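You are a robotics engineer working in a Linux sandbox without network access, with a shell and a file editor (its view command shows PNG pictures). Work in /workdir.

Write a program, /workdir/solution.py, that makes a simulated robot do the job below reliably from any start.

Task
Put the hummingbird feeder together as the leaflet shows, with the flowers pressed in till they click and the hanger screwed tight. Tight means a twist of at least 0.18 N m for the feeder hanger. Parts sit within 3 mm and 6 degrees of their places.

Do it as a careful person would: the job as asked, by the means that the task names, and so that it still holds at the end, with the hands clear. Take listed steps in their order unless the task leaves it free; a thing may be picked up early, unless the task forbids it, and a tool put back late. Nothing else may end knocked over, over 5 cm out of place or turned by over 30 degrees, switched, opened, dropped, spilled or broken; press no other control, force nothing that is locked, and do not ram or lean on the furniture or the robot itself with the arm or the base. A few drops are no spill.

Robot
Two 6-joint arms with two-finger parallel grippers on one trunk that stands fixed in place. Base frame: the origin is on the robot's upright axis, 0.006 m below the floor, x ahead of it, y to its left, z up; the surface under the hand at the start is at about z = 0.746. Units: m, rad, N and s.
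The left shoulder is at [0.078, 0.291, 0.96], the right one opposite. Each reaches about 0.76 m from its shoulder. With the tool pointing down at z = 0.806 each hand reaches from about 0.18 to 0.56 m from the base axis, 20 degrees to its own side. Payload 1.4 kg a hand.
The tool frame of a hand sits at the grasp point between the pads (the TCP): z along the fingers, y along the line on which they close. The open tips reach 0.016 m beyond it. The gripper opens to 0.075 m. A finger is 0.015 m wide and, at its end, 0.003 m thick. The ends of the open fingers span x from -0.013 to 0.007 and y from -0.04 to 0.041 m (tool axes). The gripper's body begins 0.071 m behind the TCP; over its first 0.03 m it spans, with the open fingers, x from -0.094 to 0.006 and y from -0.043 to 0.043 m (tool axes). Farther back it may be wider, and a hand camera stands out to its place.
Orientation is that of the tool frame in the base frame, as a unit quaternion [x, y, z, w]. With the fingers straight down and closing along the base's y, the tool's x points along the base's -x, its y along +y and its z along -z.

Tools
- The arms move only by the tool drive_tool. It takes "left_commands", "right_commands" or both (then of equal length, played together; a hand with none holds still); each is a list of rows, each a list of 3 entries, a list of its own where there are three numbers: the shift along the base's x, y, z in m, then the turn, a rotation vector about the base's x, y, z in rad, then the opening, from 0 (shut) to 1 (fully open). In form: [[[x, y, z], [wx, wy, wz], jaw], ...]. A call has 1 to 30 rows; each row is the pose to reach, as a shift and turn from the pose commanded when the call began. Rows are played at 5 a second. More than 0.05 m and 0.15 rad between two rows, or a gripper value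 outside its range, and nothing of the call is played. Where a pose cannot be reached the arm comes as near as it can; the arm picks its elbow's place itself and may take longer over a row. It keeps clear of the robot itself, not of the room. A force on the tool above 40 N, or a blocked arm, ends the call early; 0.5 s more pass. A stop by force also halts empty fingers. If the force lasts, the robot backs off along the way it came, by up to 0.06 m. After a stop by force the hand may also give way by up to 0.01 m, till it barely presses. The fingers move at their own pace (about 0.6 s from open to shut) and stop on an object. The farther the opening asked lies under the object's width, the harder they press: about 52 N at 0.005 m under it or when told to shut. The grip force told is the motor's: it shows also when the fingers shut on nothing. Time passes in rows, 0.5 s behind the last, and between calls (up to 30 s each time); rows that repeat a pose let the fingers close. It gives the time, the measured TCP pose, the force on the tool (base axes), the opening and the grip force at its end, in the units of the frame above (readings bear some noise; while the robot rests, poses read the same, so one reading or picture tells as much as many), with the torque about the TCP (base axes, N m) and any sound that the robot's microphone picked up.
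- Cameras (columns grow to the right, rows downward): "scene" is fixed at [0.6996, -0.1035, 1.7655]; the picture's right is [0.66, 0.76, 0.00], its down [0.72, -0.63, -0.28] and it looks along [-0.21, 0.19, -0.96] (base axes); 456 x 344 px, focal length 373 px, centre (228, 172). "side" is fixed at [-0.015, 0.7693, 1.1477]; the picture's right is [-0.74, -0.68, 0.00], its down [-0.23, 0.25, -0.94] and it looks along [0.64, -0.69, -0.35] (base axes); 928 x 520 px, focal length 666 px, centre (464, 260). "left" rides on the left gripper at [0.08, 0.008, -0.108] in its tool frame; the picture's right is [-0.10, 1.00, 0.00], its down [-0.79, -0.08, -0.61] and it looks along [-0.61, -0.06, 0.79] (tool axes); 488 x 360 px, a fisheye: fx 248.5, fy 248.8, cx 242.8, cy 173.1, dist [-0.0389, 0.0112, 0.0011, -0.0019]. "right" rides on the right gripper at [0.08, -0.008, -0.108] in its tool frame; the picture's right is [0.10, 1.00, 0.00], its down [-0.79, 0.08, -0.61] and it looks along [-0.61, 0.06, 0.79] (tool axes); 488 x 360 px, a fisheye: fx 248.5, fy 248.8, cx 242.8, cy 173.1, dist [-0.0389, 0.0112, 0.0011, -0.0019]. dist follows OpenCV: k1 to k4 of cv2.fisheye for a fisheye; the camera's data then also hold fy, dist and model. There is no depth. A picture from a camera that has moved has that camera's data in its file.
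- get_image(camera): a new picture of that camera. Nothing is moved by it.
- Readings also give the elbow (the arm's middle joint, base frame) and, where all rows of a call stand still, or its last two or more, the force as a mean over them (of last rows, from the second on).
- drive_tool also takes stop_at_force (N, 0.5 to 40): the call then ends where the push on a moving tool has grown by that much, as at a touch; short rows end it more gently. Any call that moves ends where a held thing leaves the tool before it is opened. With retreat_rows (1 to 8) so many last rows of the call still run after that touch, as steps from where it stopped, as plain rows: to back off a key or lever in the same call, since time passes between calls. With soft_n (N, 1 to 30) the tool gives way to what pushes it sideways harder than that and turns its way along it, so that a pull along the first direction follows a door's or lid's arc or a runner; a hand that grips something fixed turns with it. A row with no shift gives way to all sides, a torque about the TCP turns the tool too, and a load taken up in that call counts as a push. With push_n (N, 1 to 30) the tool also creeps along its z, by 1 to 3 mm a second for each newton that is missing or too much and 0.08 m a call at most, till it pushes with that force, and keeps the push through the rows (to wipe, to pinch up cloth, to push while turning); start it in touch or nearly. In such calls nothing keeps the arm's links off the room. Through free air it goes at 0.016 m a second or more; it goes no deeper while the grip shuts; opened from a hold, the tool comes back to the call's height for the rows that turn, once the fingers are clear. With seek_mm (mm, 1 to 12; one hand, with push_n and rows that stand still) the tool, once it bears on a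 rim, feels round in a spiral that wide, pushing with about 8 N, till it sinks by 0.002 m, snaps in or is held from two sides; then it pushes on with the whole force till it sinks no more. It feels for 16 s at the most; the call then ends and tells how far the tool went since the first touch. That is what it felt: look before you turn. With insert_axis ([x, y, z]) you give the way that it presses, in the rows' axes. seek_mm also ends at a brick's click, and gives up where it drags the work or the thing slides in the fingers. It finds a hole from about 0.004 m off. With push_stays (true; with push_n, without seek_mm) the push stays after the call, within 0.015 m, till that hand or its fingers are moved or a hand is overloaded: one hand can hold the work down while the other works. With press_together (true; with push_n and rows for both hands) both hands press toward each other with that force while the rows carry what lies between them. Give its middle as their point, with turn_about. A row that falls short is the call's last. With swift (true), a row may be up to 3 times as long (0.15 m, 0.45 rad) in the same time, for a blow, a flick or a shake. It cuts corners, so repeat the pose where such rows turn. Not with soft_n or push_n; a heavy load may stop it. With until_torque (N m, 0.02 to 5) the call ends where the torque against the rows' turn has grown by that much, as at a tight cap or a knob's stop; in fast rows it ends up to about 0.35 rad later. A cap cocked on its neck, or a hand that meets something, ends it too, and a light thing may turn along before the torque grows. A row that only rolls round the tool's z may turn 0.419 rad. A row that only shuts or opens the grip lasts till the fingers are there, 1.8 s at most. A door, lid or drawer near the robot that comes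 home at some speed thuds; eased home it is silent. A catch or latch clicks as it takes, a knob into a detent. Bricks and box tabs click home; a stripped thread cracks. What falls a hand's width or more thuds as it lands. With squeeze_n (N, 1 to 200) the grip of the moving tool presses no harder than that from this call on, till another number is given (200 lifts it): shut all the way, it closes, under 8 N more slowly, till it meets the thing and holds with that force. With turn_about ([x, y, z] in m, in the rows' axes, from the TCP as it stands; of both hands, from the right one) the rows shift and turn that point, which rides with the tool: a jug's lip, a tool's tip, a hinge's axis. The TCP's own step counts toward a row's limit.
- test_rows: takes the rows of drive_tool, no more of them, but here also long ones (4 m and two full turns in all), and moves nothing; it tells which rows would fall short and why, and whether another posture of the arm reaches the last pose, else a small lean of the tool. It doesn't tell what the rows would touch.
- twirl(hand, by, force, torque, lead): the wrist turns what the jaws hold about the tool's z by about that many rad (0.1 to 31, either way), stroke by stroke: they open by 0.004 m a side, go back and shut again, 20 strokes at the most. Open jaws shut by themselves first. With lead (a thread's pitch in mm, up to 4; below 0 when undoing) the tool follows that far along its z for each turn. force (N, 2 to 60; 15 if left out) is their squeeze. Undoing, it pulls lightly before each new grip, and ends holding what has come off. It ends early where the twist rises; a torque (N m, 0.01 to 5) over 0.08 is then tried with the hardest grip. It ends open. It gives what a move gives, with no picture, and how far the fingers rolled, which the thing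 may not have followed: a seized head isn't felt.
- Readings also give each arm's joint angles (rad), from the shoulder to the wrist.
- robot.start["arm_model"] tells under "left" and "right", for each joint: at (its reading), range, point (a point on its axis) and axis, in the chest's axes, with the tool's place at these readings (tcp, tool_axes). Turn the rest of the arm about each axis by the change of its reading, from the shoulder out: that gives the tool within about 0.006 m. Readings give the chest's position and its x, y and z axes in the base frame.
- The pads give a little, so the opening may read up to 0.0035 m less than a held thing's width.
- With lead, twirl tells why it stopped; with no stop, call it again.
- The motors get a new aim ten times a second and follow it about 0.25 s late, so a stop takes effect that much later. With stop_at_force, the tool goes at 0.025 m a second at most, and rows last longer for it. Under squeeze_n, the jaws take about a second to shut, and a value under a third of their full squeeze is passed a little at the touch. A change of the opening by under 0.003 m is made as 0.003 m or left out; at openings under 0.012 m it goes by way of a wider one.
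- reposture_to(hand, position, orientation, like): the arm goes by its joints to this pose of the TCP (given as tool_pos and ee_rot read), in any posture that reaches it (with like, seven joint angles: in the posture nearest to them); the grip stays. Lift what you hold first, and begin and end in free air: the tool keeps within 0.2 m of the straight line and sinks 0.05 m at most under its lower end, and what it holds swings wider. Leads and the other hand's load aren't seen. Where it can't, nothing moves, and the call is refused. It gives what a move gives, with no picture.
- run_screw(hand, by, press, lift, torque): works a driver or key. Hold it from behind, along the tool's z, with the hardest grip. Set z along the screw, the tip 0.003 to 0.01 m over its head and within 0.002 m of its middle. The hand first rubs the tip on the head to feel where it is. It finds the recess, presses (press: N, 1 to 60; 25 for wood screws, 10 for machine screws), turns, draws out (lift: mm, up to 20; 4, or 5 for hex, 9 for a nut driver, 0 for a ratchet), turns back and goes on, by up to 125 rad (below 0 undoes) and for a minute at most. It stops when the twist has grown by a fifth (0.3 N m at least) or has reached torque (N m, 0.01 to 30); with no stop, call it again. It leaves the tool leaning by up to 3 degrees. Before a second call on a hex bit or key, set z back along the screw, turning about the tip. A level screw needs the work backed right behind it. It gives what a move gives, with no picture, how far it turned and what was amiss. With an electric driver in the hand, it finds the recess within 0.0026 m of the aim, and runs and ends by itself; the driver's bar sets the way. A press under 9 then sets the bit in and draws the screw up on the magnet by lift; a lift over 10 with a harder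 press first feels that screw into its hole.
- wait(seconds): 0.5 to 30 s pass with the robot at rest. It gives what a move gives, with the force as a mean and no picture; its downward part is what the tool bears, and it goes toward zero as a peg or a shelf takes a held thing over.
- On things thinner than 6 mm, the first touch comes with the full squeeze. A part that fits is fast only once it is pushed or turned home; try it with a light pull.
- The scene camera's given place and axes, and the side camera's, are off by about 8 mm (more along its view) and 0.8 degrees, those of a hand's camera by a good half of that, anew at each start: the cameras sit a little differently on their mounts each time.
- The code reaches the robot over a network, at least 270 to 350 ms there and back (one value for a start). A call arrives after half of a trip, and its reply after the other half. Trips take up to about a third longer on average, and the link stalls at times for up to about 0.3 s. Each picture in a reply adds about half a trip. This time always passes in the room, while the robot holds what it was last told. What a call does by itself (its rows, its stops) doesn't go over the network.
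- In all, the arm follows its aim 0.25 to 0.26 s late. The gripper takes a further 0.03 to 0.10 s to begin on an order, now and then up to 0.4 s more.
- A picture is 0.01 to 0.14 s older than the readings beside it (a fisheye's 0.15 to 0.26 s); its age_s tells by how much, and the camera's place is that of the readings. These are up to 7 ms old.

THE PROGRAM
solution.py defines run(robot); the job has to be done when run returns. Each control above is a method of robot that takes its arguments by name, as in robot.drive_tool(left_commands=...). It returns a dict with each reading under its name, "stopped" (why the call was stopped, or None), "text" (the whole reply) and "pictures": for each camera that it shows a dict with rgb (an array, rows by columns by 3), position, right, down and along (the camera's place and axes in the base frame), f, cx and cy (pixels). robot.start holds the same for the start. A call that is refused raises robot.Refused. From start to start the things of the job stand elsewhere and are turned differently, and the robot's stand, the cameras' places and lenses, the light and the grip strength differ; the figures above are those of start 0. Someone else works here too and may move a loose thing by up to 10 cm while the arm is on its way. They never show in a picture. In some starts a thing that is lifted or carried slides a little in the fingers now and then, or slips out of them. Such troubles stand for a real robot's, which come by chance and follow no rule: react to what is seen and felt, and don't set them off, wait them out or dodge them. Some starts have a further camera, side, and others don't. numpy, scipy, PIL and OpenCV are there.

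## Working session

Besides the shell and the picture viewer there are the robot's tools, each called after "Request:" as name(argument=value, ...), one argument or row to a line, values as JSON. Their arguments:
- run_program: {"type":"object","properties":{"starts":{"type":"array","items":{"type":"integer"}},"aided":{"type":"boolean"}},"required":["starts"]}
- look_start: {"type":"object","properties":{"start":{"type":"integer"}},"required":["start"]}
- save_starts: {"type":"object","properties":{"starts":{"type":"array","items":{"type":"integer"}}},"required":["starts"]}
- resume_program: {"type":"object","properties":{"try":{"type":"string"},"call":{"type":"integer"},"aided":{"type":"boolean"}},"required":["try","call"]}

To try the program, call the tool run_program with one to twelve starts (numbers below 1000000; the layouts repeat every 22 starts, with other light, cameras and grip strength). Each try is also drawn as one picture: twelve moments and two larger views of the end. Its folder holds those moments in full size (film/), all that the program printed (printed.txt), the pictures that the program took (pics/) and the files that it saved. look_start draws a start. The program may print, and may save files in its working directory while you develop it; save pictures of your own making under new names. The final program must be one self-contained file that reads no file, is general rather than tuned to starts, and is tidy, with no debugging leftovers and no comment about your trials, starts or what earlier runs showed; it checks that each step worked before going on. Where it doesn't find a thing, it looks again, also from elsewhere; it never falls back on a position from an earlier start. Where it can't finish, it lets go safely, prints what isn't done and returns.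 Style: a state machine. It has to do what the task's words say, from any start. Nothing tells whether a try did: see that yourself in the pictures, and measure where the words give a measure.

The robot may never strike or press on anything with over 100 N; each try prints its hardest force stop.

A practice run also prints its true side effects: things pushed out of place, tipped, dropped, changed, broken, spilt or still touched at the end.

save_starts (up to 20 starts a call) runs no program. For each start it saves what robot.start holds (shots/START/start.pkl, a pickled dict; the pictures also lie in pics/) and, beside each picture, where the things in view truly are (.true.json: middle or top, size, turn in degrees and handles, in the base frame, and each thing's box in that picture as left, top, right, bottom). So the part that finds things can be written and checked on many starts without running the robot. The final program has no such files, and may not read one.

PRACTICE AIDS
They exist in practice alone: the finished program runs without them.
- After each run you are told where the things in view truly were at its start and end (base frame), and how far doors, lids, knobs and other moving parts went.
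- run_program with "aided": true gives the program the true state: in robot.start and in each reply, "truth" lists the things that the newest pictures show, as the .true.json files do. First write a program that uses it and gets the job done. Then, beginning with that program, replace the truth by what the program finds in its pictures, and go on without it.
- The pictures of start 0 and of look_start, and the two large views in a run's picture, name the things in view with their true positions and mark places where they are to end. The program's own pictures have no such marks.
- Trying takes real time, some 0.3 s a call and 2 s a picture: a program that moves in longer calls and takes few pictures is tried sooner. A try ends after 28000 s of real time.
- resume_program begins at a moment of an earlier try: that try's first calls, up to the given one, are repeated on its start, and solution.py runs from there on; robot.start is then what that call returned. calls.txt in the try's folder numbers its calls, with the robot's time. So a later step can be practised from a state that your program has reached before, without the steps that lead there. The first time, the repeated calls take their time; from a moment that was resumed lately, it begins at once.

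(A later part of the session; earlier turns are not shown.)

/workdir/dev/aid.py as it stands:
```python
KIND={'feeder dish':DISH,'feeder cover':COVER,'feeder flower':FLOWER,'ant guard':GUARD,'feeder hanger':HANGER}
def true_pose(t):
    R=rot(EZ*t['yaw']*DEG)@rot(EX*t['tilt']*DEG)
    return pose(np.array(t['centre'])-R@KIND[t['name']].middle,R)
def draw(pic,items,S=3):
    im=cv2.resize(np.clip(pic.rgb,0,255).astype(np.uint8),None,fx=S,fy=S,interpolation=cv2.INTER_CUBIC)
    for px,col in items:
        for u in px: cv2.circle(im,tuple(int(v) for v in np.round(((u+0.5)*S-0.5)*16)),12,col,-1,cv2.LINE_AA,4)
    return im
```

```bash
                         + [camera.centre + 1.15 * (camera.skin(8 * MM) - camera.centre)])''')
f='f_scout.py'
sub(f,'''    def update(self):
        world = self.world
        world.parts = [part for part in world.parts if part.shape is DISH or not self.gone(part)]
        for shapes in ([LEAFLET], [RACK], [COVER], [DISH], [GUARD], [HANGER, FLOWER]):
            if not (shapes[0] in FIXTURES and world.all(shapes[0])):
                self.discover(shapes)
        return self
''','''    def try_seats(self, shape):
        """Looks for a missing part in its places on the feeder."""
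        world = self.world
        for seat in world.seats(shape):
            if len(world.all(shape)) < COUNTS[shape] and self.picture.name in HANDS:
                part = world.add(shape)
                world.put_in(part, seat, 2)
                fit = self.fits[part] = world.match(self.picture, part)
                if fit.good and fit.support > 0.6 and fit.share > 0.5 and world.size(self.picture, part) > 9:
                    world.accept(part, fit)
                else:
                    world.remove(part)

    def update(self):
        world = self.world
        for part in [part for part in world.parts if part.shape is not DISH and self.gone(part)]:
            world.remove(part)
        for shape in SEATS:
            self.try_seats(shape)
        for shapes in ([LEAFLET], [RACK], [COVER], [DISH], [GUARD], [HANGER, FLOWER]):
            if not (shapes[0] in FIXTURES and world.all(shapes[0])):
                self.discover(shapes)
        return self
''')
sub(f,'''        world.parts = [other for other in world.parts if other is part or other not in rivals]
''','''        for rival in set(rivals) - {part}:
            world.remove(rival)
''')
sub(f,'''        known = sum((self.silhouette(part, shape.colour) for part in world.parts if part not in doubted),''',
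'''        known = sum((self.silhouette(part, shape.colour) for part in world.parts if part not in doubted),''')
sub(f,'''                       and part in self.fits and self.support(part) < 0.7]
''','''                       and (part in self.fits or shapes != [HANGER, FLOWER]) and self.support(part) < 0.68]
            doubted += [part for part in world.parts if any(part.rides_on(other) for other in doubted)]
''')
sub(f,"0.2 < area / shape.area < 5 and","0.2 < area / shape.area < 8 and")
sub(f,"""            return False
        part = next""","""            return
        part = next""")
sub(f,"""            world.accept(part, self.fits[part])
        return True
""","""            world.accept(part, self.fits[part])
""")
f='h_rig.py'
between(f,"    def look(self","    def glide",'''    def look(self, arm, *loose):
        """Learns from a hand's picture; the parts named may have shifted a little."""
        world, picture = self.world, self.picture(arm.name)
        fits = world.see(picture)
        for part in (part for part in loose if part in fits and not fits[part].good):
            held = part.holder is arm
            shift = spread_of([4, 1.5, 4], [4, 15, 8], arm.tool[:3, :3]) if held else spread_of([6, 6, 1], [1, 1, 6])
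            fit = world.match(picture, part, shift)
            if fit.good:
                world.loosen(part, shift)
                world.accept(part, fit)
                fits[part] = fit
        return fits

    def scout(self, camera):
        return Scout(self.world, self.picture(camera)).update()

    def drive(self, arm, commands, **options):
        reply = self.call("drive_tool", **{arm.name + "_commands": self.servos[arm].rows(commands)}, **options)
        if reply["stopped"]:
            self.servos[arm].restart()
            raise Setback(reply["stopped"])
        return reply

    def follow(self, arm, path, push=0.0, free=True):
        """Drives through joint readings, a row for each, while the downward push (N) changes evenly."""
        commands = self.servos[arm].commands(path, push)
        for i in range(0, len(commands), 30):
            self.drive(arm, commands[i:i + 30])
        if free:
            self.servos[arm].correct()

    def bear_down(self, arm, push):
        self.follow(arm, [self.servos[arm].aim] * 4, push, free=False)

    def open(self, arm, opening):
        self.servos[arm].opening = min(opening, FULL_OPENING)
        for _ in range(3):
            self.drive(arm, [self.servos[arm].command])
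            if abs(arm.width - self.servos[arm].opening) < 2 * MM:
                return
        raise Setback("the fingers do not open")

    def shut(self, arm, squeeze):
        self.servos[arm].opening = 0.0
        for _ in range(3):
            reply = self.drive(arm, [self.servos[arm].command] * 3, squeeze_n=squeeze)
            if reply[arm.name + "_grasp_force"] > 0.6 * min(squeeze, 40):
                break

''')
between(f,"    def route(",None,'''    def route(self, arm, tool):
        """Joint readings along the lowest clear way, up, across and down, to a true pose."""
        goal, room = arm.posture(tool)
        if room < -0.06:
            raise Setback(f"the {arm.name} arm cannot reach there")
        tight, roomy, points = Relief(self.world), Relief(self.world, margin=14 * MM), self.load_points(arm)
        ends = tight.clearance(np.array([arm.tool, tool]), points)
        for height in min(arm.tool[2, 3], tool[2, 3]) + np.arange(0, 0.3, 0.02):
            corners = [arm.joints, self.raised(arm, arm.tool, height), self.raised(arm, tool, height), goal]
            joints = [arm.joints]
            for a, b in zip(corners, corners[1:]):
                steps = np.array([arm.kinematics.jacobian(q) @ (b - a) for q in np.linspace(a, b, 4)])
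                count = max(norm(steps[:, :3], axis=1).max() / 0.035, norm(steps[:, 3:], axis=1).max() / 0.125)
                joints += list(np.linspace(a, b, 4 * int(count + 0.9) + 1)[1:])
            tools = np.array([arm.stand @ arm.kinematics.chain(q + arm.errors[Arm.OFFSET])[0] for q in joints])
            away = np.array([norm(tools[:, :2, 3] - end[:2, 3], axis=1)
                             + 0.05 * norm(tools[:, :3, :3] - end[:3, :3], axis=(1, 2)) for end in tools[[0, -1]]])
            ends = np.minimum(ends, tight.clearance(tools[[0, -1]], points))
            wanted = np.minimum(0.025, (ends[:, None] - 3 * MM + 0.2 * away).min(0))
            if ((tight.clearance(tools, points) > wanted).all()
                    and (roomy.clearance(tools[away.min(0) > 0.09], points) > 0).all()):
                return joints[4:-1:4] + joints[-2:-1] + [arm.kinematics.solve(arm.reading_for(tool))[0]] * 2
        raise Setback(f"no clear way for the {arm.name} arm")

    def travel(self, arm, tool):
        """Brings the other arm out of the way, and this one to a true pose."""
        self.park(self.world.arms[OTHER[arm.name]])
        self.follow(arm, self.route(arm, tool))

    def rise(self, arm, by):
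        """Goes straight up, as far as the arm can go of this distance."""
        heights = np.arange(by, 0, -0.005)
        room = arm.posture(np.array([moved(arm.tool, EZ * height) for height in heights]))[1]
        self.glide(arm, moved(arm.tool, EZ * heights[(room > -0.04).argmax() if room.max() > -0.04 else -1]))

    def park(self, arm):
        bearing = arm.side * 35 * DEG
        place = arm.kinematics.base + 0.22 * rot(EZ * bearing)[:, 0]
        tool = pose([place[0], place[1], 0.97], tool_axes(bearing, 5 * DEG))
        if norm(step_to(arm.tool, tool)[:3]) > 0.05:
            self.follow(arm, self.route(arm, tool))

    def view(self, place, arms, distance=0.2, swing=0.0):
        """Points a hand camera at a place from about this distance, and scouts its picture."""
        relief, views = Relief(self.world, margin=20 * MM), []
        for arm, far, side, rise in product(arms, (0, 0.04, 0.08, 0.14, 0.2), (0, -0.5, 0.5), range(25, 80, 9)):
            bearing = arm.kinematics.bearing(place)
            yaw = bearing + swing + side
            eye = place - (distance + far) * tool_axes(yaw, (90 - rise) * DEG)[:, 2]
            axes = tool_axes(yaw, (67 - rise) * DEG)
            tool = pose(eye - axes @ arm.mount[:3, 3], axes)
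            joints, room = arm.posture(tool)
            if room > 0.08 and joints[2] > 0.9 and bearing * arm.side > -70 * DEG and tool[2, 3] > relief.table + 0.085:
                views.append((far / 0.04 + 2 * abs(side) + abs(rise - 52) / 12 + 3 * arm.kinematics.distance(place), arm, tool))
        for _, arm, tool in sorted(views, key=lambda view: view[0]):
            if relief.clearance(tool[None], self.load_points(arm))[0] > 0.04:
                if not any(part.holder is arm for part in self.world.parts):
                    self.servos[arm].opening = FULL_OPENING
                self.travel(arm, tool)
                return self.scout(arm.name)
        return None


''')
sub(f,'''        ahead = rot(EZ * arm.kinematics.bearing(tool[:3, 3]))
        rise = max(height - tool[2, 3], 0)
''','''        ahead = rot(EZ * arm.kinematics.bearing(tool[:3, 3]))
        rise = max(height - tool[2, 3], 0)
        stretch = max(arm.kinematics.distance(tool[:3, 3]) - 0.6, 0)
        tool = moved(tool, -ahead[:, 0] * min(stretch, 2 * rise))
''')
sub('a_geometry.py','''from functools import cached_property, lru_cache
''','''from enum import Enum
from functools import cached_property, lru_cache
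from itertools import product
''')
E
cat > ../src/i_job.py <<'E'
# ---------------------------------------------------------------------------
# The state machine
# ---------------------------------------------------------------------------
class State(Enum):
    SURVEY = "survey"            # find the large things and calibrate the arms on them
    SEARCH = "search"            # inspect unexplained colour; sweep the table for what is missing
    CHOOSE = "choose"            # take the leaflet's next step
    APPROACH = "approach"        # plan a grasp and look at the part from just above it
    GRASP = "grasp"
    CARRY = "carry"              # to the feeder, or to a free spot for a better grasp
    SET_DOWN = "set_down"
    INSERT = "insert"            # over the rod, into a port or onto the stud
    VERIFY = "verify"            # see that the part sits in its place
    PRESS = "press"              # a flower, till it clicks
    SCREW = "screw"              # the hanger, by one stroke
    CHECK = "check"              # look the finished feeder over
    RECOVER = "recover"
    GIVE_UP = "give_up"
    DONE = "done"


# Heights (mm) over its seat: where a part is lined up, and where it is felt for on its way down.
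DESCENTS = {COVER: (63, 52, 39, 0), FLOWER: (15.5, 5), GUARD: (32, 21, 8, 0), HANGER: (16, 5)}
SQUEEZE, FULL_SQUEEZE = 30, 200
TIGHT = 0.26                     # N m, with a margin over the 0.18 that is asked
MAX_SETBACKS, MAX_STEPS = 25, 400


class Job(Rig):
    """Each state is a method that does one step, checks it and returns the next state."""

    def __init__(self, robot):
        super().__init__(robot)
        self.arms = list(self.world.arms.values())
        self.arm = self.arms[0]                          # the arm at work
        self.part = None                                 # the part that it works on
        self.pick = self.drop = None                     # the holds in which that is taken and let go
        self.dish_place = None                           # where the dish is being moved to
        self.clues, self.inspected, self.sweep = [], [], None
        self.wanted = set(SEATS) | {DISH}                # the shapes that a search has to find in full
        self.screwed, self.screw_push = 0.0, 9.0         # how far the hanger has turned, and under what push
        self.setbacks = 0

    def run(self):
        state = State.SURVEY
        for _ in range(MAX_STEPS):
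            if state is State.DONE:
                return
            try:
                state = getattr(self, state.value)()
            except Setback as setback:
                print(f"{state.value}: {setback}")
                self.setbacks += 1
                state = State.RECOVER if self.setbacks < MAX_SETBACKS else State.GIVE_UP
        self.give_up()

    @property
    def dish(self):
        return self.world.one(DISH)

    @property
    def holding(self):
        return self.part in self.world.parts and self.part.holder is self.arm

    def unfinished(self):
        """The shapes that are not all home yet, in the leaflet's order."""
        return [shape for shape in SEATS if sum(part.done for part in self.world.all(shape)) < COUNTS[shape]]

    def jostled(self, shift, turn):
        """Allows for the feeder having slid (mm) and turned (degrees) under a touch."""
        self.world.loosen(self.dish, spread_of([shift, shift, 0], [0, 0, turn]))
        for cover in (part for part in self.world.all(COVER) if part.holder is self.dish):
            self.world.loosen(cover, spread_of([0.2, 0.2, 0], [0, 0, turn]))

    # -- finding the parts ---------------------------------------------------
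    def survey(self):
        world = self.world
        self.scout("scene")
        for arm in sorted(self.arms, key=lambda arm: -arm.side * arm.tool[1, 3]):
            self.park(arm)
        self.clues = self.scout("scene").clues()
        for arm in self.arms:
            marks = [world.middle(part) for part in world.parts if part.shape in (DISH, COVER, RACK)]
            marks = sorted(marks, key=arm.kinematics.distance) or [np.array([0.45, 0.15 * arm.side, world.table])]
            for opening in (45 * MM, FULL_OPENING):
                self.open(arm, opening)
                world.see_fingers(self.picture(arm.name))
            for mark, distance, swing in zip((marks[:2] * 3), (0.32, 0.26, 0.22), (0, -0.3, 0.4)):
                scout = self.view(mark, [arm], distance, swing * arm.side)
                if scout:
                    world.see_fingers(scout.picture)
        return State.SEARCH

    def fresh(self, clues):
        """The clues that have not been inspected and that no known part accounts for."""
        small = [part for part in self.world.parts if part.shape.extent < 0.05]
        return [clue for clue in clues if all(norm((clue - place)[:2]) > 0.02 for place in self.inspected)
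                and all(norm((clue - self.world.middle(part))[:2]) > part.shape.extent + 6 * MM for part in small)]

    def search(self):
        world = self.world
        self.clues = sorted(self.fresh(self.clues), key=lambda clue: norm(clue - self.arm.tool[:3, 3]))
        missing = {shape for shape in COUNTS if len(world.all(shape)) < COUNTS[shape]}
        if self.clues and missing:
            self.inspected.append(self.clues[0])
            self.view(self.clues[0], self.arms, swing=0.0 if self.sweep is None else 0.7 * (-1)**(len(self.sweep) // 4))
            return State.SEARCH
        if self.sweep is None:
            self.sweep = [np.r_[(arm.kinematics.base + far * rot(EZ * bearing * DEG * arm.side)[:, 0])[:2], world.table]
                          for arm in self.arms for bearing, far in ((-35, 0.3), (-35, 0.55), (-10, 0.62), (-5, 0.42),
                                                                    (15, 0.6), (10, 0.22), (35, 0.45), (70, 0.32))]
        if missing & self.wanted and self.sweep:
            if len(self.sweep) % 4 == 0:
                self.inspected = []
                for arm in self.arms:
                    self.park(arm)
                self.clues = self.scout("scene").clues()
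            place = self.sweep.pop(0)
            scout = self.view(place, self.arms, 0.28)
            self.clues += scout.clues() if scout else []
            return State.SEARCH
        self.sweep = None
        needed = [DISH] + self.unfinished()[:1]
        if any(all(part.done for part in world.all(shape)) for shape in needed):
            raise Setback("the next part is nowhere to be seen")
        if not world.footprints:
            for part in world.parts:
                margin = box((-104, 104), (-170, 170), (0,)) if part.shape is RACK else part.shape.hulls[0].corners
                world.footprints += list(apply(world.pose(part), margin)[:, :2])
        return State.CHOOSE

    # -- choosing what to do -------------------------------------------------
    def choose(self):
        world = self.world
        if not self.unfinished():
            return State.CHECK
        shape = self.unfinished()[0]
        self.wanted = {DISH}
        self.clues = self.fresh(self.scout("scene").clues())
        parts = [part for part in world.all(shape) if not part.done]
        if not parts or not self.dish or not world.footprints:
            self.wanted.add(shape)
            return State.SEARCH
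        if self.clues and any(len(world.all(kind)) < COUNTS[kind] for kind in COUNTS):
            return State.SEARCH
        self.part = min(parts, key=lambda part: (part.holder is None, part.failures, world.reach(world.middle(part))
                                                 + 0.1 * tilt_of(world.pose(part))))
        if self.part.holder is not None:
            return State.VERIFY
        self.dish_place = self.better_dish_place() if shape is not HANGER and self.dish.failures < 4 else None
        if self.dish_place is not None:
            self.part = self.dish
        return State.APPROACH

    def better_dish_place(self):
        """A free place where the feeder is much easier to work on, or None."""
        world, relief = self.world, Relief(self.world, self.dish)
        places = np.vstack([world.middle(self.dish)[:2], world.table_places()])
        room, reach = relief.room(places), world.reach(places)
        cost = over(reach, 0.39, 0.03) + over(0.31, reach, 0.03) + over(0.15, room, 0.035)
        cost[1:][room[1:] < 0.11] = np.inf
        for part in (part for part in world.parts if part.shape in SEATS and not part.done):
            ways = [over(arm.kinematics.distance(places), 0.42, 0.12) for arm in self.arms
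                    if arm.kinematics.distance(world.middle(part)) < 0.62]
            cost += np.min([np.full(len(places), 2.0)] + ways, 0)
            cost += 4 * min(part.failures, 2) * (norm(places - world.middle(part)[:2], axis=1) < 0.14)
        return places[cost.argmin()] if cost.min() < cost[0] - 3 else None

    def planner(self):
        """A planner for the part that knows the holds in which it can reach its goal."""
        world, shape = self.world, self.part.shape
        planner = Planner(world, self.part)
        if shape is DISH:
            planner.add_goals(planner.holds(DISH.resting(self.dish_place, world.table, 0)))
            return planner
        for holder, point in world.seats(shape):
            at = pose(apply(world.pose(holder), point))
            if shape is HANGER:          # upright, with room for a half turn clockwise
                for arm in self.arms:
                    yaws = arm.kinematics.bearing(at[:3, 3]) + np.array([90, 45, 0, -45, -90]) * DEG
                    holds = [hold for hold in planner.holds(at, yaws, [0.0]) if hold.arm is arm]
                    planner.add_goals([holds[0].dearer(holds[2].cost)] if len(holds) == len(yaws) else [])
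            else:                        # tipped forward, so that the camera sees under the part
                holds = planner.holds(at, pitches=np.arange(0, 46, 5) * DEG)
                planner.add_goals(hold.dearer(((hold.pitch - 20 * DEG) / (18 * DEG))**2) for hold in holds)
        return planner

    # -- moving a part -------------------------------------------------------
    def approach(self):
        world, part, planner = self.world, self.part, self.planner()
        self.pick, self.drop = planner.best_pick(), None
        if part is not self.dish and (self.pick is None or self.pick.cost > 5):
            pick, drop = planner.best_haul()
            if pick and (self.pick is None or pick.cost < self.pick.cost - 1):
                self.pick, self.drop = pick, drop
        if self.pick is None:
            raise Setback(f"no way to take up the {part.shape.name}")
        self.arm, self.planned = self.pick.arm, world.pose(part)
        self.servos[self.arm].opening = min(self.pick.opening + 14 * MM, FULL_OPENING)
        self.travel(self.arm, moved(self.pick.tool, EZ * HOVER))
        scout = self.scout(self.arm.name)
        if part not in world.parts or not scout.support(part):
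            self.lose(part)
            raise Setback(f"the {part.shape.name} is not where it was")
        change = step_to(self.planned, world.pose(part))
        if (norm(change[:3]) > 6 * MM or angle_between(self.planned[:3, 2], world.pose(part)[:3, 2]) > 10 * DEG
                or not self.clear(self.grasp_pose(), self.pick.opening)):
            return State.APPROACH
        return State.GRASP

    def clear(self, tool, opening):
        return Relief(self.world, self.part, 0).clearance(tool[None], gripper_at(opening).points)[0] > 0

    def lose(self, part):
        """Forgets a part's place, and has the search begin there."""
        self.clues, self.inspected = [np.r_[self.world.middle(part)[:2], self.world.table + 0.015]], []
        if part.shape is not DISH:
            self.world.remove(part)
            self.wanted = {DISH}

    def grasp_pose(self):
        """The planned grasp, carried over to where the part is now seen."""
        now, lever = self.world.pose(self.part), EZ * self.pick.grip.height
        turn = turn_onto(self.planned[:3, 2], now[:3, 2])[2] if abs(now[2, 2]) < 0.7 and not self.drop else 0.0
        return self.pick._replace(point=self.pick.point + apply(now, lever) - apply(self.planned, lever),
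                                  yaw=self.pick.yaw + turn).tool

    def grasp(self):
        world, part, arm = self.world, self.part, self.arm
        self.servos[arm].opening = self.pick.opening
        for height, tolerance in ((16 * MM, 2.5 * MM), (0, 1.2 * MM)):
            for _ in range(3):
                self.settle(arm, moved(self.grasp_pose(), EZ * height), tolerance, 4)
                seen = self.look(arm, part)[part].support > 0.4
                miss = step_to(arm.tool, moved(self.grasp_pose(), EZ * height))[:3]
                if not seen or norm(miss) < 2 * tolerance:
                    break
            if not seen or norm(miss) > 3 * tolerance:
                raise Setback(f"the {part.shape.name} is not between the fingers")
        self.shut(arm, FULL_SQUEEZE if part.shape in (HANGER, DISH) else SQUEEZE)
        if not self.grips(part.shape):
            raise Setback(f"the fingers missed the {part.shape.name}")
        self.take(part)
        self.rise(arm, 0.03)
        if not self.look(arm, part)[part].good and not self.drop:
            self.look(arm, part)
        return State.SET_DOWN if self.drop else State.CARRY

    def grips(self, shape):
        """Whether the fingers' opening fits this shape."""
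        width = GRIPS[shape].width
        return (0.55 * width if self.drop else 0.7 * width) < self.arm.width < width + (8 if self.drop else 3) * MM

    def take(self, part):
        """The shut fingers have centred the part between them."""
        self.world.attach(part, self.arm)
        self.world.loosen(part, spread_of([0.8, 1.5, 0.8], [1.5, 1.5, 1.5], self.arm.tool[:3, :3]))
        if part.shape is FLOWER:
            part.spin_known = False
            self.world.loosen(part, spread_of([0] * 3, [2, 2, 10], self.world.pose(part)[:3, :3]))

    def carry(self):
        local = self.part.local
        slid = wrap(np.arctan2(-local[0, 2], -local[2, 2]) - self.pick.pitch + self.pick.tilt)
        held = self.pick._replace(pitch=self.pick.pitch + slid * (abs(slid) > 6 * DEG))
        drop, final = self.planner().best_release(held)
        if drop is None:
            raise Setback(f"no place for the {self.part.shape.name} as it is held")
        self.goal = drop
        return State.INSERT if final and self.part is not self.dish else State.SET_DOWN

    def plumb(self, hold):
        """The pose of the part in the hand when it has the hold's tilt and place."""
        at = hold.tool @ self.part.local
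        at = pose(axes=rot(turn_onto(at[:3, 2], -tool_axes(hold.yaw, hold.tilt)[:, 2])) @ at[:3, :3])
        return moved(at, hold.point - at[:3, 2] * hold.grip.height)

    def watch(self):
        """Scouts from over the goal; the part in the hand may have slid on the way."""
        world, part, arm = self.world, self.part, self.arm
        world.loosen(part, spread_of([0.7, 0.3, 0.7], [1, 3, 1], arm.tool[:3, :3]))
        scout = self.scout(arm.name)
        if not scout.support(part):
            self.look(arm, part)
        if not self.grips(part.shape):
            raise Setback(f"the {part.shape.name} has left the fingers")
        return scout

    def set_down(self):
        world, part, arm, hold = self.world, self.part, self.arm, self.drop or self.goal

        def tool():
            if self.drop:
                return self.drop.tool
            at = self.plumb(hold)
            return moved(at, EZ * (world.table - apply(at, part.shape.points)[:, 2].min())) @ inv(part.local)

        self.travel(arm, moved(tool(), EZ * 0.035))
        self.watch()
        if Relief(world, part, 0).clearance(tool()[None], self.load_points(arm))[0] < -6 * MM:
            raise Setback("the place to set down is taken")
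        self.glide(arm, moved(tool(), EZ * 6 * MM))
        self.glide(arm, moved(tool(), -EZ * 0.5 * MM), 0.003, free=False)
        world.attach(part, None)
        self.open(arm, hold.opening)
        self.rise(arm, HOVER)
        at = world.pose(part)
        rest = min(part.shape.rests, key=lambda rest: abs(rest - tilt_of(at)))
        foot = apply(at, part.shape.points)
        righted = turned(at, unit(cross(EZ, at[:3, 2])) * (rest - tilt_of(at)), foot[foot[:, 2].argmin()])
        world.put_down(part, righted, 4)
        if not self.scout(arm.name).support(part) and part in world.parts:
            self.view(world.middle(part), self.arms)
        return State.CHOOSE

    # -- putting the feeder together -----------------------------------------
    def insert(self):
        world, part, arm, hold = self.world, self.part, self.arm, self.goal
        seat = min(world.seats(part.shape), key=lambda seat: norm(apply(world.pose(seat[0]), seat[1]) - hold.point))
        if part.shape is COVER:          # a port over a spoke, as in the leaflet
            spin = inv(world.pose(self.dish)) @ self.plumb(hold)
            hold = hold._replace(yaw=hold.yaw - wrap(np.arctan2(spin[1, 0], spin[0, 0]), 18 * DEG))

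        def tool(height):
            place = apply(world.pose(seat[0]), seat[1]) + EZ * height * MM
            return pose(place, self.plumb(hold)[:3, :3]) @ inv(part.local)

        def sinks_to(height):
            self.glide(arm, tool(height), 0.003 if height else 0.008, push=1.5, free=False)
            return step_to(tool(height), arm.tool)[2] < 2.5 * MM

        top, *depths = DESCENTS[part.shape]
        self.travel(arm, tool(top + 22))
        scout = self.watch()
        if not any(scout.support(thing) for thing in world.parts if thing is self.dish or thing.rides_on(self.dish)):
            self.lose(self.dish)
            raise Setback("the feeder is not where it was")
        if norm((tool(0)[:3, 3] - hold.tool[:3, 3])[:2]) > 0.02:
            return State.CARRY
        self.sounds.clear()
        for _ in range(6):
            for _ in range(3):
                self.settle(arm, tool(top), 0.8 * MM)
                self.look(arm, part, self.dish)
                if norm(step_to(arm.tool, tool(top))[:2]) < 1.2 * MM:
                    break
            if all(map(sinks_to, depths)):
                break
            self.jostled(1.5, 1.5)
            world.loosen(part, spread_of([0.5] * 3, [1, 4, 1], arm.tool[:3, :3]))
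            self.glide(arm, moved(arm.tool, EZ * step_to(arm.tool, tool(top))[2]))
        else:
            raise Setback(f"the {part.shape.name} does not go in")
        self.jostled(2, 2)
        if part.shape is HANGER:
            self.screwed, self.screw_push = 0.0, 9.0
            return State.SCREW
        self.bear_down(arm, 0)
        world.put_in(part, seat, 1.5)
        self.open(arm, hold.opening)
        self.rise(arm, 0.025 if part.shape is FLOWER else HOVER)
        return State.VERIFY

    def seated(self, part, fits):
        """Whether the part has been seen in its place on the feeder."""
        height = SEATS[part.shape] + (PORTS[0, 2] if part.shape is FLOWER else 0)
        return (part in fits and fits[part].good and tilt_of(part.local) < 5 * DEG
                and abs(part.local[2, 3] - height) < (4 if part.shape is HANGER and not part.done else 2.5) * MM)

    def verify(self):
        world, part = self.world, self.part
        fits = self.look(self.arm, self.dish)
        for swing in (0, 0.8):
            if not self.seated(part, fits):
                scout = self.view(world.middle(part), self.arms, 0.17, swing)
                fits = scout.fits if scout else fits
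        if not self.seated(part, fits):
            self.lose(part)
            raise Setback(f"the {part.shape.name} is not in its place")
        part.done = part.shape in (COVER, GUARD)
        return {FLOWER: State.PRESS, HANGER: State.SCREW}.get(part.shape, State.CHOOSE)

    def clicked(self):
        return "snap" in " ".join(self.sounds).split("pop")[-1]

    def press(self):
        world, flower = self.world, self.part
        holds = Planner(world, flower).holds(world.pose(flower), pitches=np.arange(15, 46, 5) * DEG)
        if not holds:
            raise Setback("no way to press the flower")
        hold = min(holds, key=lambda hold: hold.cost + hold.pitch + norm(step_to(hold.arm.tool, hold.tool) * [9, 9, 9, 1, 1, 1]))
        arm = self.arm = hold.arm

        def tool(height):            # the edge of the shut fingertips over the flower's middle
            top = apply(world.pose(flower), EZ * FLOWER.height) + EZ * height
            return pose(top, hold.tool[:3, :3]) @ pose(np.array([-6, 0, -16]) * MM)

        self.servos[arm].opening = 0.0
        self.travel(arm, tool(0.022))
        self.settle(arm, tool(8 * MM), 1.5 * MM)
        self.glide(arm, tool(0), 0.003, push=3, free=False)
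        for push in (7, 11, 15, 20, 25, 29):
            self.bear_down(arm, push)
            if self.clicked():
                break
        self.bear_down(arm, 0)
        self.servos[arm].opening = 0.0
        self.rise(arm, 0.03)
        self.open(arm, 60 * MM)
        self.jostled(3, 4)
        world.loosen(flower, spread_of([0.3, 0.3, 1], [1, 1, 3]))
        flower.presses += 1
        if not self.seated(flower, self.look(arm, self.dish)):
            return State.VERIFY
        if not self.clicked() and flower.presses < 3:
            raise Setback("the flower has not clicked")
        flower.done = True
        return State.CHOOSE

    def screw(self):
        world, hanger = self.world, self.part
        arm = self.arm = hanger.holder if self.holding else min(
            self.arms, key=lambda arm: arm.kinematics.distance(world.middle(self.dish)) - 0.1 * (arm is self.arm))
        bearing, seat = arm.kinematics.bearing(world.middle(self.dish)), (self.dish, EZ * SEATS[HANGER])

        def tool(angle):
            proud = max(3 * MM - self.screwed / (2 * np.pi) * MM, 0)
            point = apply(world.pose(self.dish), seat[1] + EZ * (proud + GRIPS[HANGER].height))
            return Hold(point, bearing + angle * DEG, 0.0, 0.0, GRIPS[HANGER]).tool

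        def turn(start, end, push, offset=np.eye(4)):
            angles = np.linspace(start, end, int(abs(end - start) / 7) + 2)[1:]
            path = [arm.kinematics.solve(arm.reading_for(tool(angle) @ offset))[0] for angle in angles]
            self.follow(arm, path + path[-1:], push, free=False)

        if not self.holding:
            self.servos[arm].opening = 44 * MM
            if norm(step_to(arm.tool, tool(90)) * [1, 1, 1, 0.05, 0.05, 0.05]) > 0.015:
                self.travel(arm, moved(tool(90), EZ * 0.08))
                self.look(arm, self.dish)
            self.settle(arm, tool(90), 1.5 * MM)
            self.shut(arm, FULL_SQUEEZE)
            self.drop = None
            if not self.grips(HANGER):
                raise Setback("the fingers missed the hanger")
        grip = inv(arm.tool) @ world.pose(hanger)
        offset = pose(-apply(grip, EZ * GRIPS[HANGER].height) * [1, 0, 0])
        world.put_in(hanger, seat, 1.5)

        # The push keeps the dish from turning along, so it has to grow with the twist.
        angle, twist = 90, 0.0
        self.bear_down(arm, self.screw_push)
        while angle > -90 and twist < TIGHT:
            step = min(60 if self.screw_push < 20 else 15, angle + 90)
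            turn(angle, angle - step, self.screw_push, offset)
            angle, self.screwed, twist = angle - step, self.screwed + step * DEG, arm.moment[2]
            if twist > 0.07:
                twist = np.mean([self.call("wait", seconds=0.5)[arm.name + "_moment"][2] for _ in range(3)])
            if TIGHT > twist > 0.07 or self.screwed > 9 * np.pi:
                self.screw_push = min(max(self.screw_push + 2, 24), 34)
                self.bear_down(arm, self.screw_push)
        if twist >= TIGHT:
            turn(angle, angle + 2, self.screw_push, offset)
        self.bear_down(arm, 0)
        self.open(arm, 44 * MM)
        self.jostled(4, 10)
        for part in (part for part in world.parts if part is self.dish or part.rides_on(self.dish)):
            part.spin_known &= self.screw_push < 20
        if twist >= TIGHT:
            hanger.done = True
            self.rise(arm, 0.09)
            return State.CHOOSE
        if self.screwed > 16 * np.pi:
            self.screwed, self.screw_push = 0.0, 9.0
            raise Setback("the hanger does not come tight")
        turn(angle, 90, 0)
        self.look(arm, self.dish)
        return State.SCREW

    def check(self):
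        world = self.world
        unseen = [part for part in world.parts if part.done]
        for swing in (0, 0.9, -0.9):
            scout = self.view(world.middle(self.dish), self.arms, 0.22, swing) if unseen else None
            unseen = [part for part in unseen if not (scout and self.seated(part, scout.fits))]
        for part in unseen:
            part.done = False
        if unseen:
            raise Setback("not seen in place: " + ", ".join(part.shape.name for part in unseen))
        for arm in self.arms:
            self.park(arm)
        print("The feeder is put together.")
        return State.DONE

    # -- when things go wrong ------------------------------------------------
    def recover(self):
        world, part, arm = self.world, self.part, self.arm
        if part is None:
            return State.SEARCH if world.footprints else State.SURVEY
        part.failures += 1
        self.bear_down(arm, 0)
        if self.holding and self.grips(part.shape):
            self.rise(arm, 0.03)
            self.park(arm)
            self.scout("scene")
            return State.SET_DOWN if self.drop else State.CARRY
        if self.holding:
            if part is self.dish:
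                world.put_down(part, DISH.resting(world.middle(part), world.table, 0, rotvec(world.pose(part))[2]), 10)
            self.lose(part)
        self.open(arm, max(arm.width + 10 * MM, 30 * MM))
        if arm.tool[2, 3] < world.table + 0.15:
            self.rise(arm, HOVER)
        if part in world.parts:
            scout = self.view(world.middle(part), self.arms, swing=0.5 * (-1)**part.failures)
            if scout and part.holder is None and not scout.support(part):
                self.lose(part)
        return State.SEARCH

    def give_up(self):
        """Lowers what is held till it rests on something, lets go and clears the hands."""
        arm = self.arm
        try:
            if self.holding:
                gap = Relief(self.world, margin=0).clearance(arm.tool[None], self.load_points(arm))[0]
                self.glide(arm, moved(arm.tool, -EZ * gap), free=False)
            self.open(arm, arm.width + 15 * MM)
            self.rise(arm, HOVER)
            self.park(arm)
        except Setback as setback:
            print(f"give_up: {setback}")
        print("Not done: " + ", ".join(shape.name for shape in self.unfinished()))
        return State.DONE


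def run(robot):
    Job(robot).run()
E
python3 - <<'E'
from ed import *
sub('e_world.py',"""        self.done = False            # it is home on the feeder
""","""        self.done = False            # it is home on the feeder
        self.failures = self.presses = 0
""")
E
cat > trace.py <<'E'
def mm(v): return (np.asarray(v)*1e3).round(1)
def hs(h): return h and f'{h.arm.name[0]} {mm(h.point).round()} y{h.yaw/DEG:.0f} p{h.pitch/DEG:.0f} t{h.tilt/DEG:.0f} r{h.roll/DEG:.0f} g{h.gap/MM:.0f} c{h.cost:.1f}'
def tr(W,part):
    if part is None or part not in W.parts: return '-'
    s=f'{part.shape.name} {mm(W.middle(part)).round()} t{tilt_of(W.pose(part))/DEG:.0f}'
    c=[t for t in REC.truth if KIND[t['name']] is part.shape]
    if c:
        t=min(c,key=lambda t:norm(t['centre']-W.middle(part))); s+=f" err {mm(W.middle(part)-t['centre'])} T{t['tilt']}"
    return s
def fs(F): return ' '.join(f'{p.shape.name[0]}:{f.support:.2f}/{f.surprise:.0f}/{f.share:.1f}' for p,f in F.items() if f.share>0.15)
def wrap_state(name):
    f=getattr(Job,name)
    def g(s):
        global JOB; JOB=s
        say('==',name.upper(),s.part.shape.name if s.part else '',f'cpu {time.process_time():.0f} t {REC.last["t"]:.0f}')
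        try: r=f(s)
        except Setback as e: say('!! SETBACK',name,e); raise
        finally:
            if name=='approach': say('   pick',hs(s.pick),'drop',hs(s.drop))
        if name=='carry': say('   goal',hs(s.goal))
        if name=='search' and r is State.CHOOSE: [say('   ',tr(s.world,p)) for p in s.world.parts if not p.done]
        return r
    setattr(Job,name,g)
for st in State:
    if st is not State.DONE: wrap_state(st.value)
def hook(cls,name,after):
    f=getattr(cls,name)
    def g(s,*a,**k):
        r=f(s,*a,**k); after(s,r,*a,**k); return r
    setattr(cls,name,g)
hook(Rig,'look',lambda s,r,*a:say('   look',fs(r),'|',tr(s.world,s.part)))
hook(Rig,'scout',lambda s,r,c:say('   scout',c,fs({p:f for p,f in r.fits.items() if p in s.world.parts}),'|',''.join(sorted(p.shape.name[0] for p in s.world.parts)),tr(s.world,s.part)))
hook(Rig,'shut',lambda s,r,a,q:say('   shut',mm(a.width),REC.last[a.name+'_grasp_force']))
hook(Rig,'follow',lambda s,r,a,path,push=0,free=True:(not free or norm(a.force)>6) and say('   push',push,'dev',mm(step_to(a.kinematics.chain(s.servos[a].aim)[0],a.reading)[:3]),'F',a.force,'M',a.moment[2],s.sounds))
hook(World,'remove',lambda s,r,p:p.holder is None and say('   removed',p.shape.name,mm(p.local[:3,3])))
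hook(Scout,'adopt',lambda s,r,f,d:say('   adopt?',f.shape.name,f'{f.support:.2f}',mm(f.pose[:3,3]).round(),round(tilt_of(f.pose)/DEG)))
run=recorded(run)
E
sed -i 's/^            s.log.append((name,k,r))/            s.log.append((name,k,r))/' rec.py; ./mk.sh trace.py; cat > t1.py <<'E'
"""plan feasibility over layouts (truth + detected fixtures)"""
from lib import *
import sys,time
exec(open('trace.py').read().split('def tr')[0])
class R: pass
def setup(s):
    r=R(); r.start=st=load(s); J=Job(r); W=J.world; T=[t for t in truth(s) if t['name'] in KIND]
    d=[t for t in T if t['name']=='feeder dish'][0]; W.table=d['centre'][2]-DISH.middle[2]; W.covariance[W.table_index,W.table_index]=1e-7
    for t in T: W.put_down(W.add(KIND[t['name']]),true_pose(t),.5)
    p=Picture('scene',st['pictures']['scene']); W.aim(p); S=Scout(W,p); S.discover([LEAFLET]); S.discover([RACK])
    J.search(); return J
if __name__=='__main__':
  for s in eval(sys.argv[1]):
    J=setup(s); W=J.world; print('==',s,'rack' if W.one(RACK) else 'NO RACK')
    for shape in SEATS:
      for p in sorted(W.all(shape),key=lambda p:W.reach(W.middle(p))+.1*tilt_of(W.pose(p))):
        J.dish_place=J.better_dish_place() if shape is not HANGER else None
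        if J.dish_place is not None:
            J.part=J.dish; P=J.planner(); h=P.best_pick(); print('  dish',hs(h),'->',J.dish_place); W.put_down(J.dish,DISH.resting(J.dish_place,W.table,0),1)
        J.part=p; t0=time.time(); P=J.planner(); h=P.best_pick(); o=f'  {shape.name} r={W.reach(W.middle(p)):.3f} {hs(h)}'+(f' total {P.cost_from(h):.1f}' if h else '')
        if h is None or h.cost>5: o+=' HAUL '+' -> '.join(map(str,map(hs,P.best_haul())))
        if h is None or P.cost_from(h)>(14 if shape is HANGER else 5): print(o,f'{time.time()-t0:.1f}s',flush=True)
        W.put_in(p,W.seats(shape)[0],1); p.done=True
E
python3 t1.py 'range(11,22)' > tf.txt 2>&1 & python3 t1.py 'range(11)'; wait; cat tf.txt
```

```text
== 0 rack
  dish l [564. 196. 812.] y-15 p25 t-0 r0 g20 c0.1 -> [ 0.29 -0.14]
  flower r=0.406 r [377. -46. 757.] y120 p-40 t-180 r0 g16 c3.1 total 11.7 1.6s
  ant guard r=0.693 None HAUL l [691.  15. 759.] y-24 p54 t0 r0 g20 c2.2 -> l [460. 230. 759.] y-10 p54 t0 r0 g20 c-1.7 0.4s
== 1 NO RACK
  dish l [477.  77. 798.] y-30 p20 t-0 r0 g20 c0.1 -> [0.41 0.08]
== 2 rack
  dish r [490. -49. 806.] y30 p25 t-0 r0 g20 c0.1 -> [ 0.39 -0.06]
  flower r=0.704 r [ 744. -135.  762.] y15 p55 t-0 r0 g20 c2.7 total 8.2 1.2s
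  flower r=0.724 None HAUL r [746. -68. 760.] y27 p60 t0 r-44 g9 c8.8 -> r [ 410. -230.  760.] y11 p60 t0 r-44 g9 c1.8 0.4s
== 3 rack
  dish l [613. 114. 800.] y-15 p35 t-0 r0 g20 c0.3 -> [0.53 0.17]
  dish l [530. 170. 800.] y-15 p20 t0 r0 g20 c0.1 -> [0.46 0.3 ]
== 4 rack
  dish l [503. 139. 806.] y-15 p20 t0 r0 g20 c0.1 -> [0.32 0.08]
  flower r=0.698 r [726. -92. 762.] y15 p55 t-0 r0 g20 c1.9 total 7.6 1.6s
== 5 rack
  dish l [540. 209. 804.] y-15 p20 t0 r0 g20 c0.1 -> [0.4  0.29]
  dish l [400. 290. 804.] y0 p15 t-0 r0 g20 c0.1 -> [ 0.29 -0.03]
== 6 rack
  dish l [390. 226. 800.] y-15 p20 t0 r0 g20 c0.1 -> [ 0.33 -0.15]
  flower r=0.483 l [502. 104. 745.] y75 p-40 t180 r0 g20 c2.2 total 11.1 1.6s
  ant guard r=0.602 r [626. -94. 745.] y-105 p-35 t0 r0 g20 c4.3 total 10.5 1.8s
== 7 rack
  hanger r=0.662 l [637.  26. 751.] y-42 p45 t-102 r0 g20 c0.6 total 14.1 1.4s
== 8 NO RACK
  dish r [469. -39. 798.] y30 p20 t-0 r0 g20 c0.1 -> [ 0.41 -0.09]
== 9 rack
  dish l [622. 172. 797.] y-15 p30 t0 r0 g20 c0.2 -> [0.52 0.23]
  dish l [520. 230. 798.] y-15 p20 t0 r0 g20 c0.1 -> [0.47 0.34]
  dish l [470. 340. 798.] y0 p20 t-0 r0 g20 c0.1 -> [ 0.3  -0.11]
  flower r=0.466 r [ 524. -253.  742.] y-90 p-40 t-180 r0 g20 c2.2 total 11.3 1.5s
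  ant guard r=0.613 r [605. -20. 742.] y150 p-40 t0 r0 g20 c5.5 total 11.1 HAUL r [605. -20. 744.] y27 p35 t0 r0 g20 c0.9 -> r [ 350. -290.  744.] y2 p35 t0 r0 g20 c-2.5 2.0s
== 10 rack
  dish l [468. 110. 796.] y-30 p15 t-0 r0 g20 c0.1 -> [0.32 0.12]
== 11 rack
  dish l [486.  85. 798.] y-30 p20 t-0 r0 g20 c0.1 -> [0.32 0.05]
== 12 rack
== 13 NO RACK
  dish l [574.  73. 804.] y-30 p30 t0 r0 g20 c0.2 -> [ 0.42 -0.14]
  flower r=0.486 r [ 541. -231.  748.] y-90 p-40 t-180 r0 g20 c2.2 total 11.2 1.7s
  ant guard r=0.619 r [ 647. -104.  749.] y-105 p-40 t-0 r0 g20 c6.9 total 12.6 HAUL r [ 647. -104.  751.] y18 p40 t0 r0 g20 c0.9 -> r [310.  20. 751.] y52 p40 t0 r0 g20 c-2.6 2.2s
== 14 rack
  ant guard r=0.609 None HAUL r [590.  -0. 747.] y29 p35 t0 r0 g20 c0.8 -> r [ 360. -140.  747.] y28 p35 t0 r0 g20 c-2.7 0.4s
== 15 rack
  flower r=0.491 r [ 545. -220.  742.] y-90 p-40 t180 r0 g20 c2.2 total 11.4 1.4s
  ant guard r=0.681 None HAUL r [688. -37. 745.] y31 p52 t0 r0 g20 c1.8 -> r [380. -50. 745.] y38 p52 t0 r0 g20 c-1.9 0.3s
== 16 rack
  dish l [487.  82. 800.] y-30 p20 t-0 r0 g20 c0.1 -> [0.36 0.03]
  flower r=0.404 r [ 450. -243.  746.] y23 p45 t73 r0 g20 c0.6 total 5.7 1.4s
  hanger r=0.509 r [ 553. -219.  749.] y-59 p15 t-102 r0 g16 c1.5 total 14.3 1.6s
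== 17 NO RACK
  dish l [563. 185. 813.] y-15 p25 t-0 r0 g20 c0.1 -> [ 0.38 -0.07]
  ant guard r=0.626 None HAUL r [622. -24. 760.] y26 p40 t0 r0 g20 c0.9 -> r [330. 110. 760.] y57 p40 t0 r0 g20 c-1.8 0.4s
  hanger r=0.402 None HAUL None -> None 2.0s
== 18 rack
  dish l [574.  61. 798.] y-30 p30 t-0 r0 g20 c0.2 -> [ 0.31 -0.11]
  flower r=0.477 r [ 536. -264.  742.] y-90 p-30 t180 r0 g20 c1.4 total 11.9 1.5s
== 19 rack
  dish r [603. -33. 803.] y30 p35 t0 r0 g20 c0.5 -> [0.3  0.03]
== 20 rack
  flower r=0.721 None HAUL l [725.  20. 758.] y-31 p60 t0 r44 g9 c8.6 -> l [370.  10. 758.] y-43 p60 t0 r44 g9 c1.6 0.5s
== 21 rack
  dish l [468. 117. 814.] y-30 p20 t0 r0 g20 c0.1 -> [ 0.3  -0.07]
```

```bash
cd /workdir && wc -l src/* && cat dev/mk.sh
```

```text
   176 src/a_geometry.py
   106 src/b_picture.py
   254 src/c_shapes.py
   106 src/d_fit.py
   373 src/e_world.py
    49 src/f_relief.py
   179 src/f_scout.py
   175 src/g_plan.py
   225 src/h_rig.py
   537 src/i_job.py
  2180 total
#!/bin/sh
cd /workdir
if [ -z "$1" ]; then cat src/*.py > solution.py; else cat src/*.py dev/aid.py dev/rec.py $(for f in "$@"; do echo dev/$f; done) > solution.py; fi
python3 -m py_compile solution.py && rm -rf __pycache__
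```

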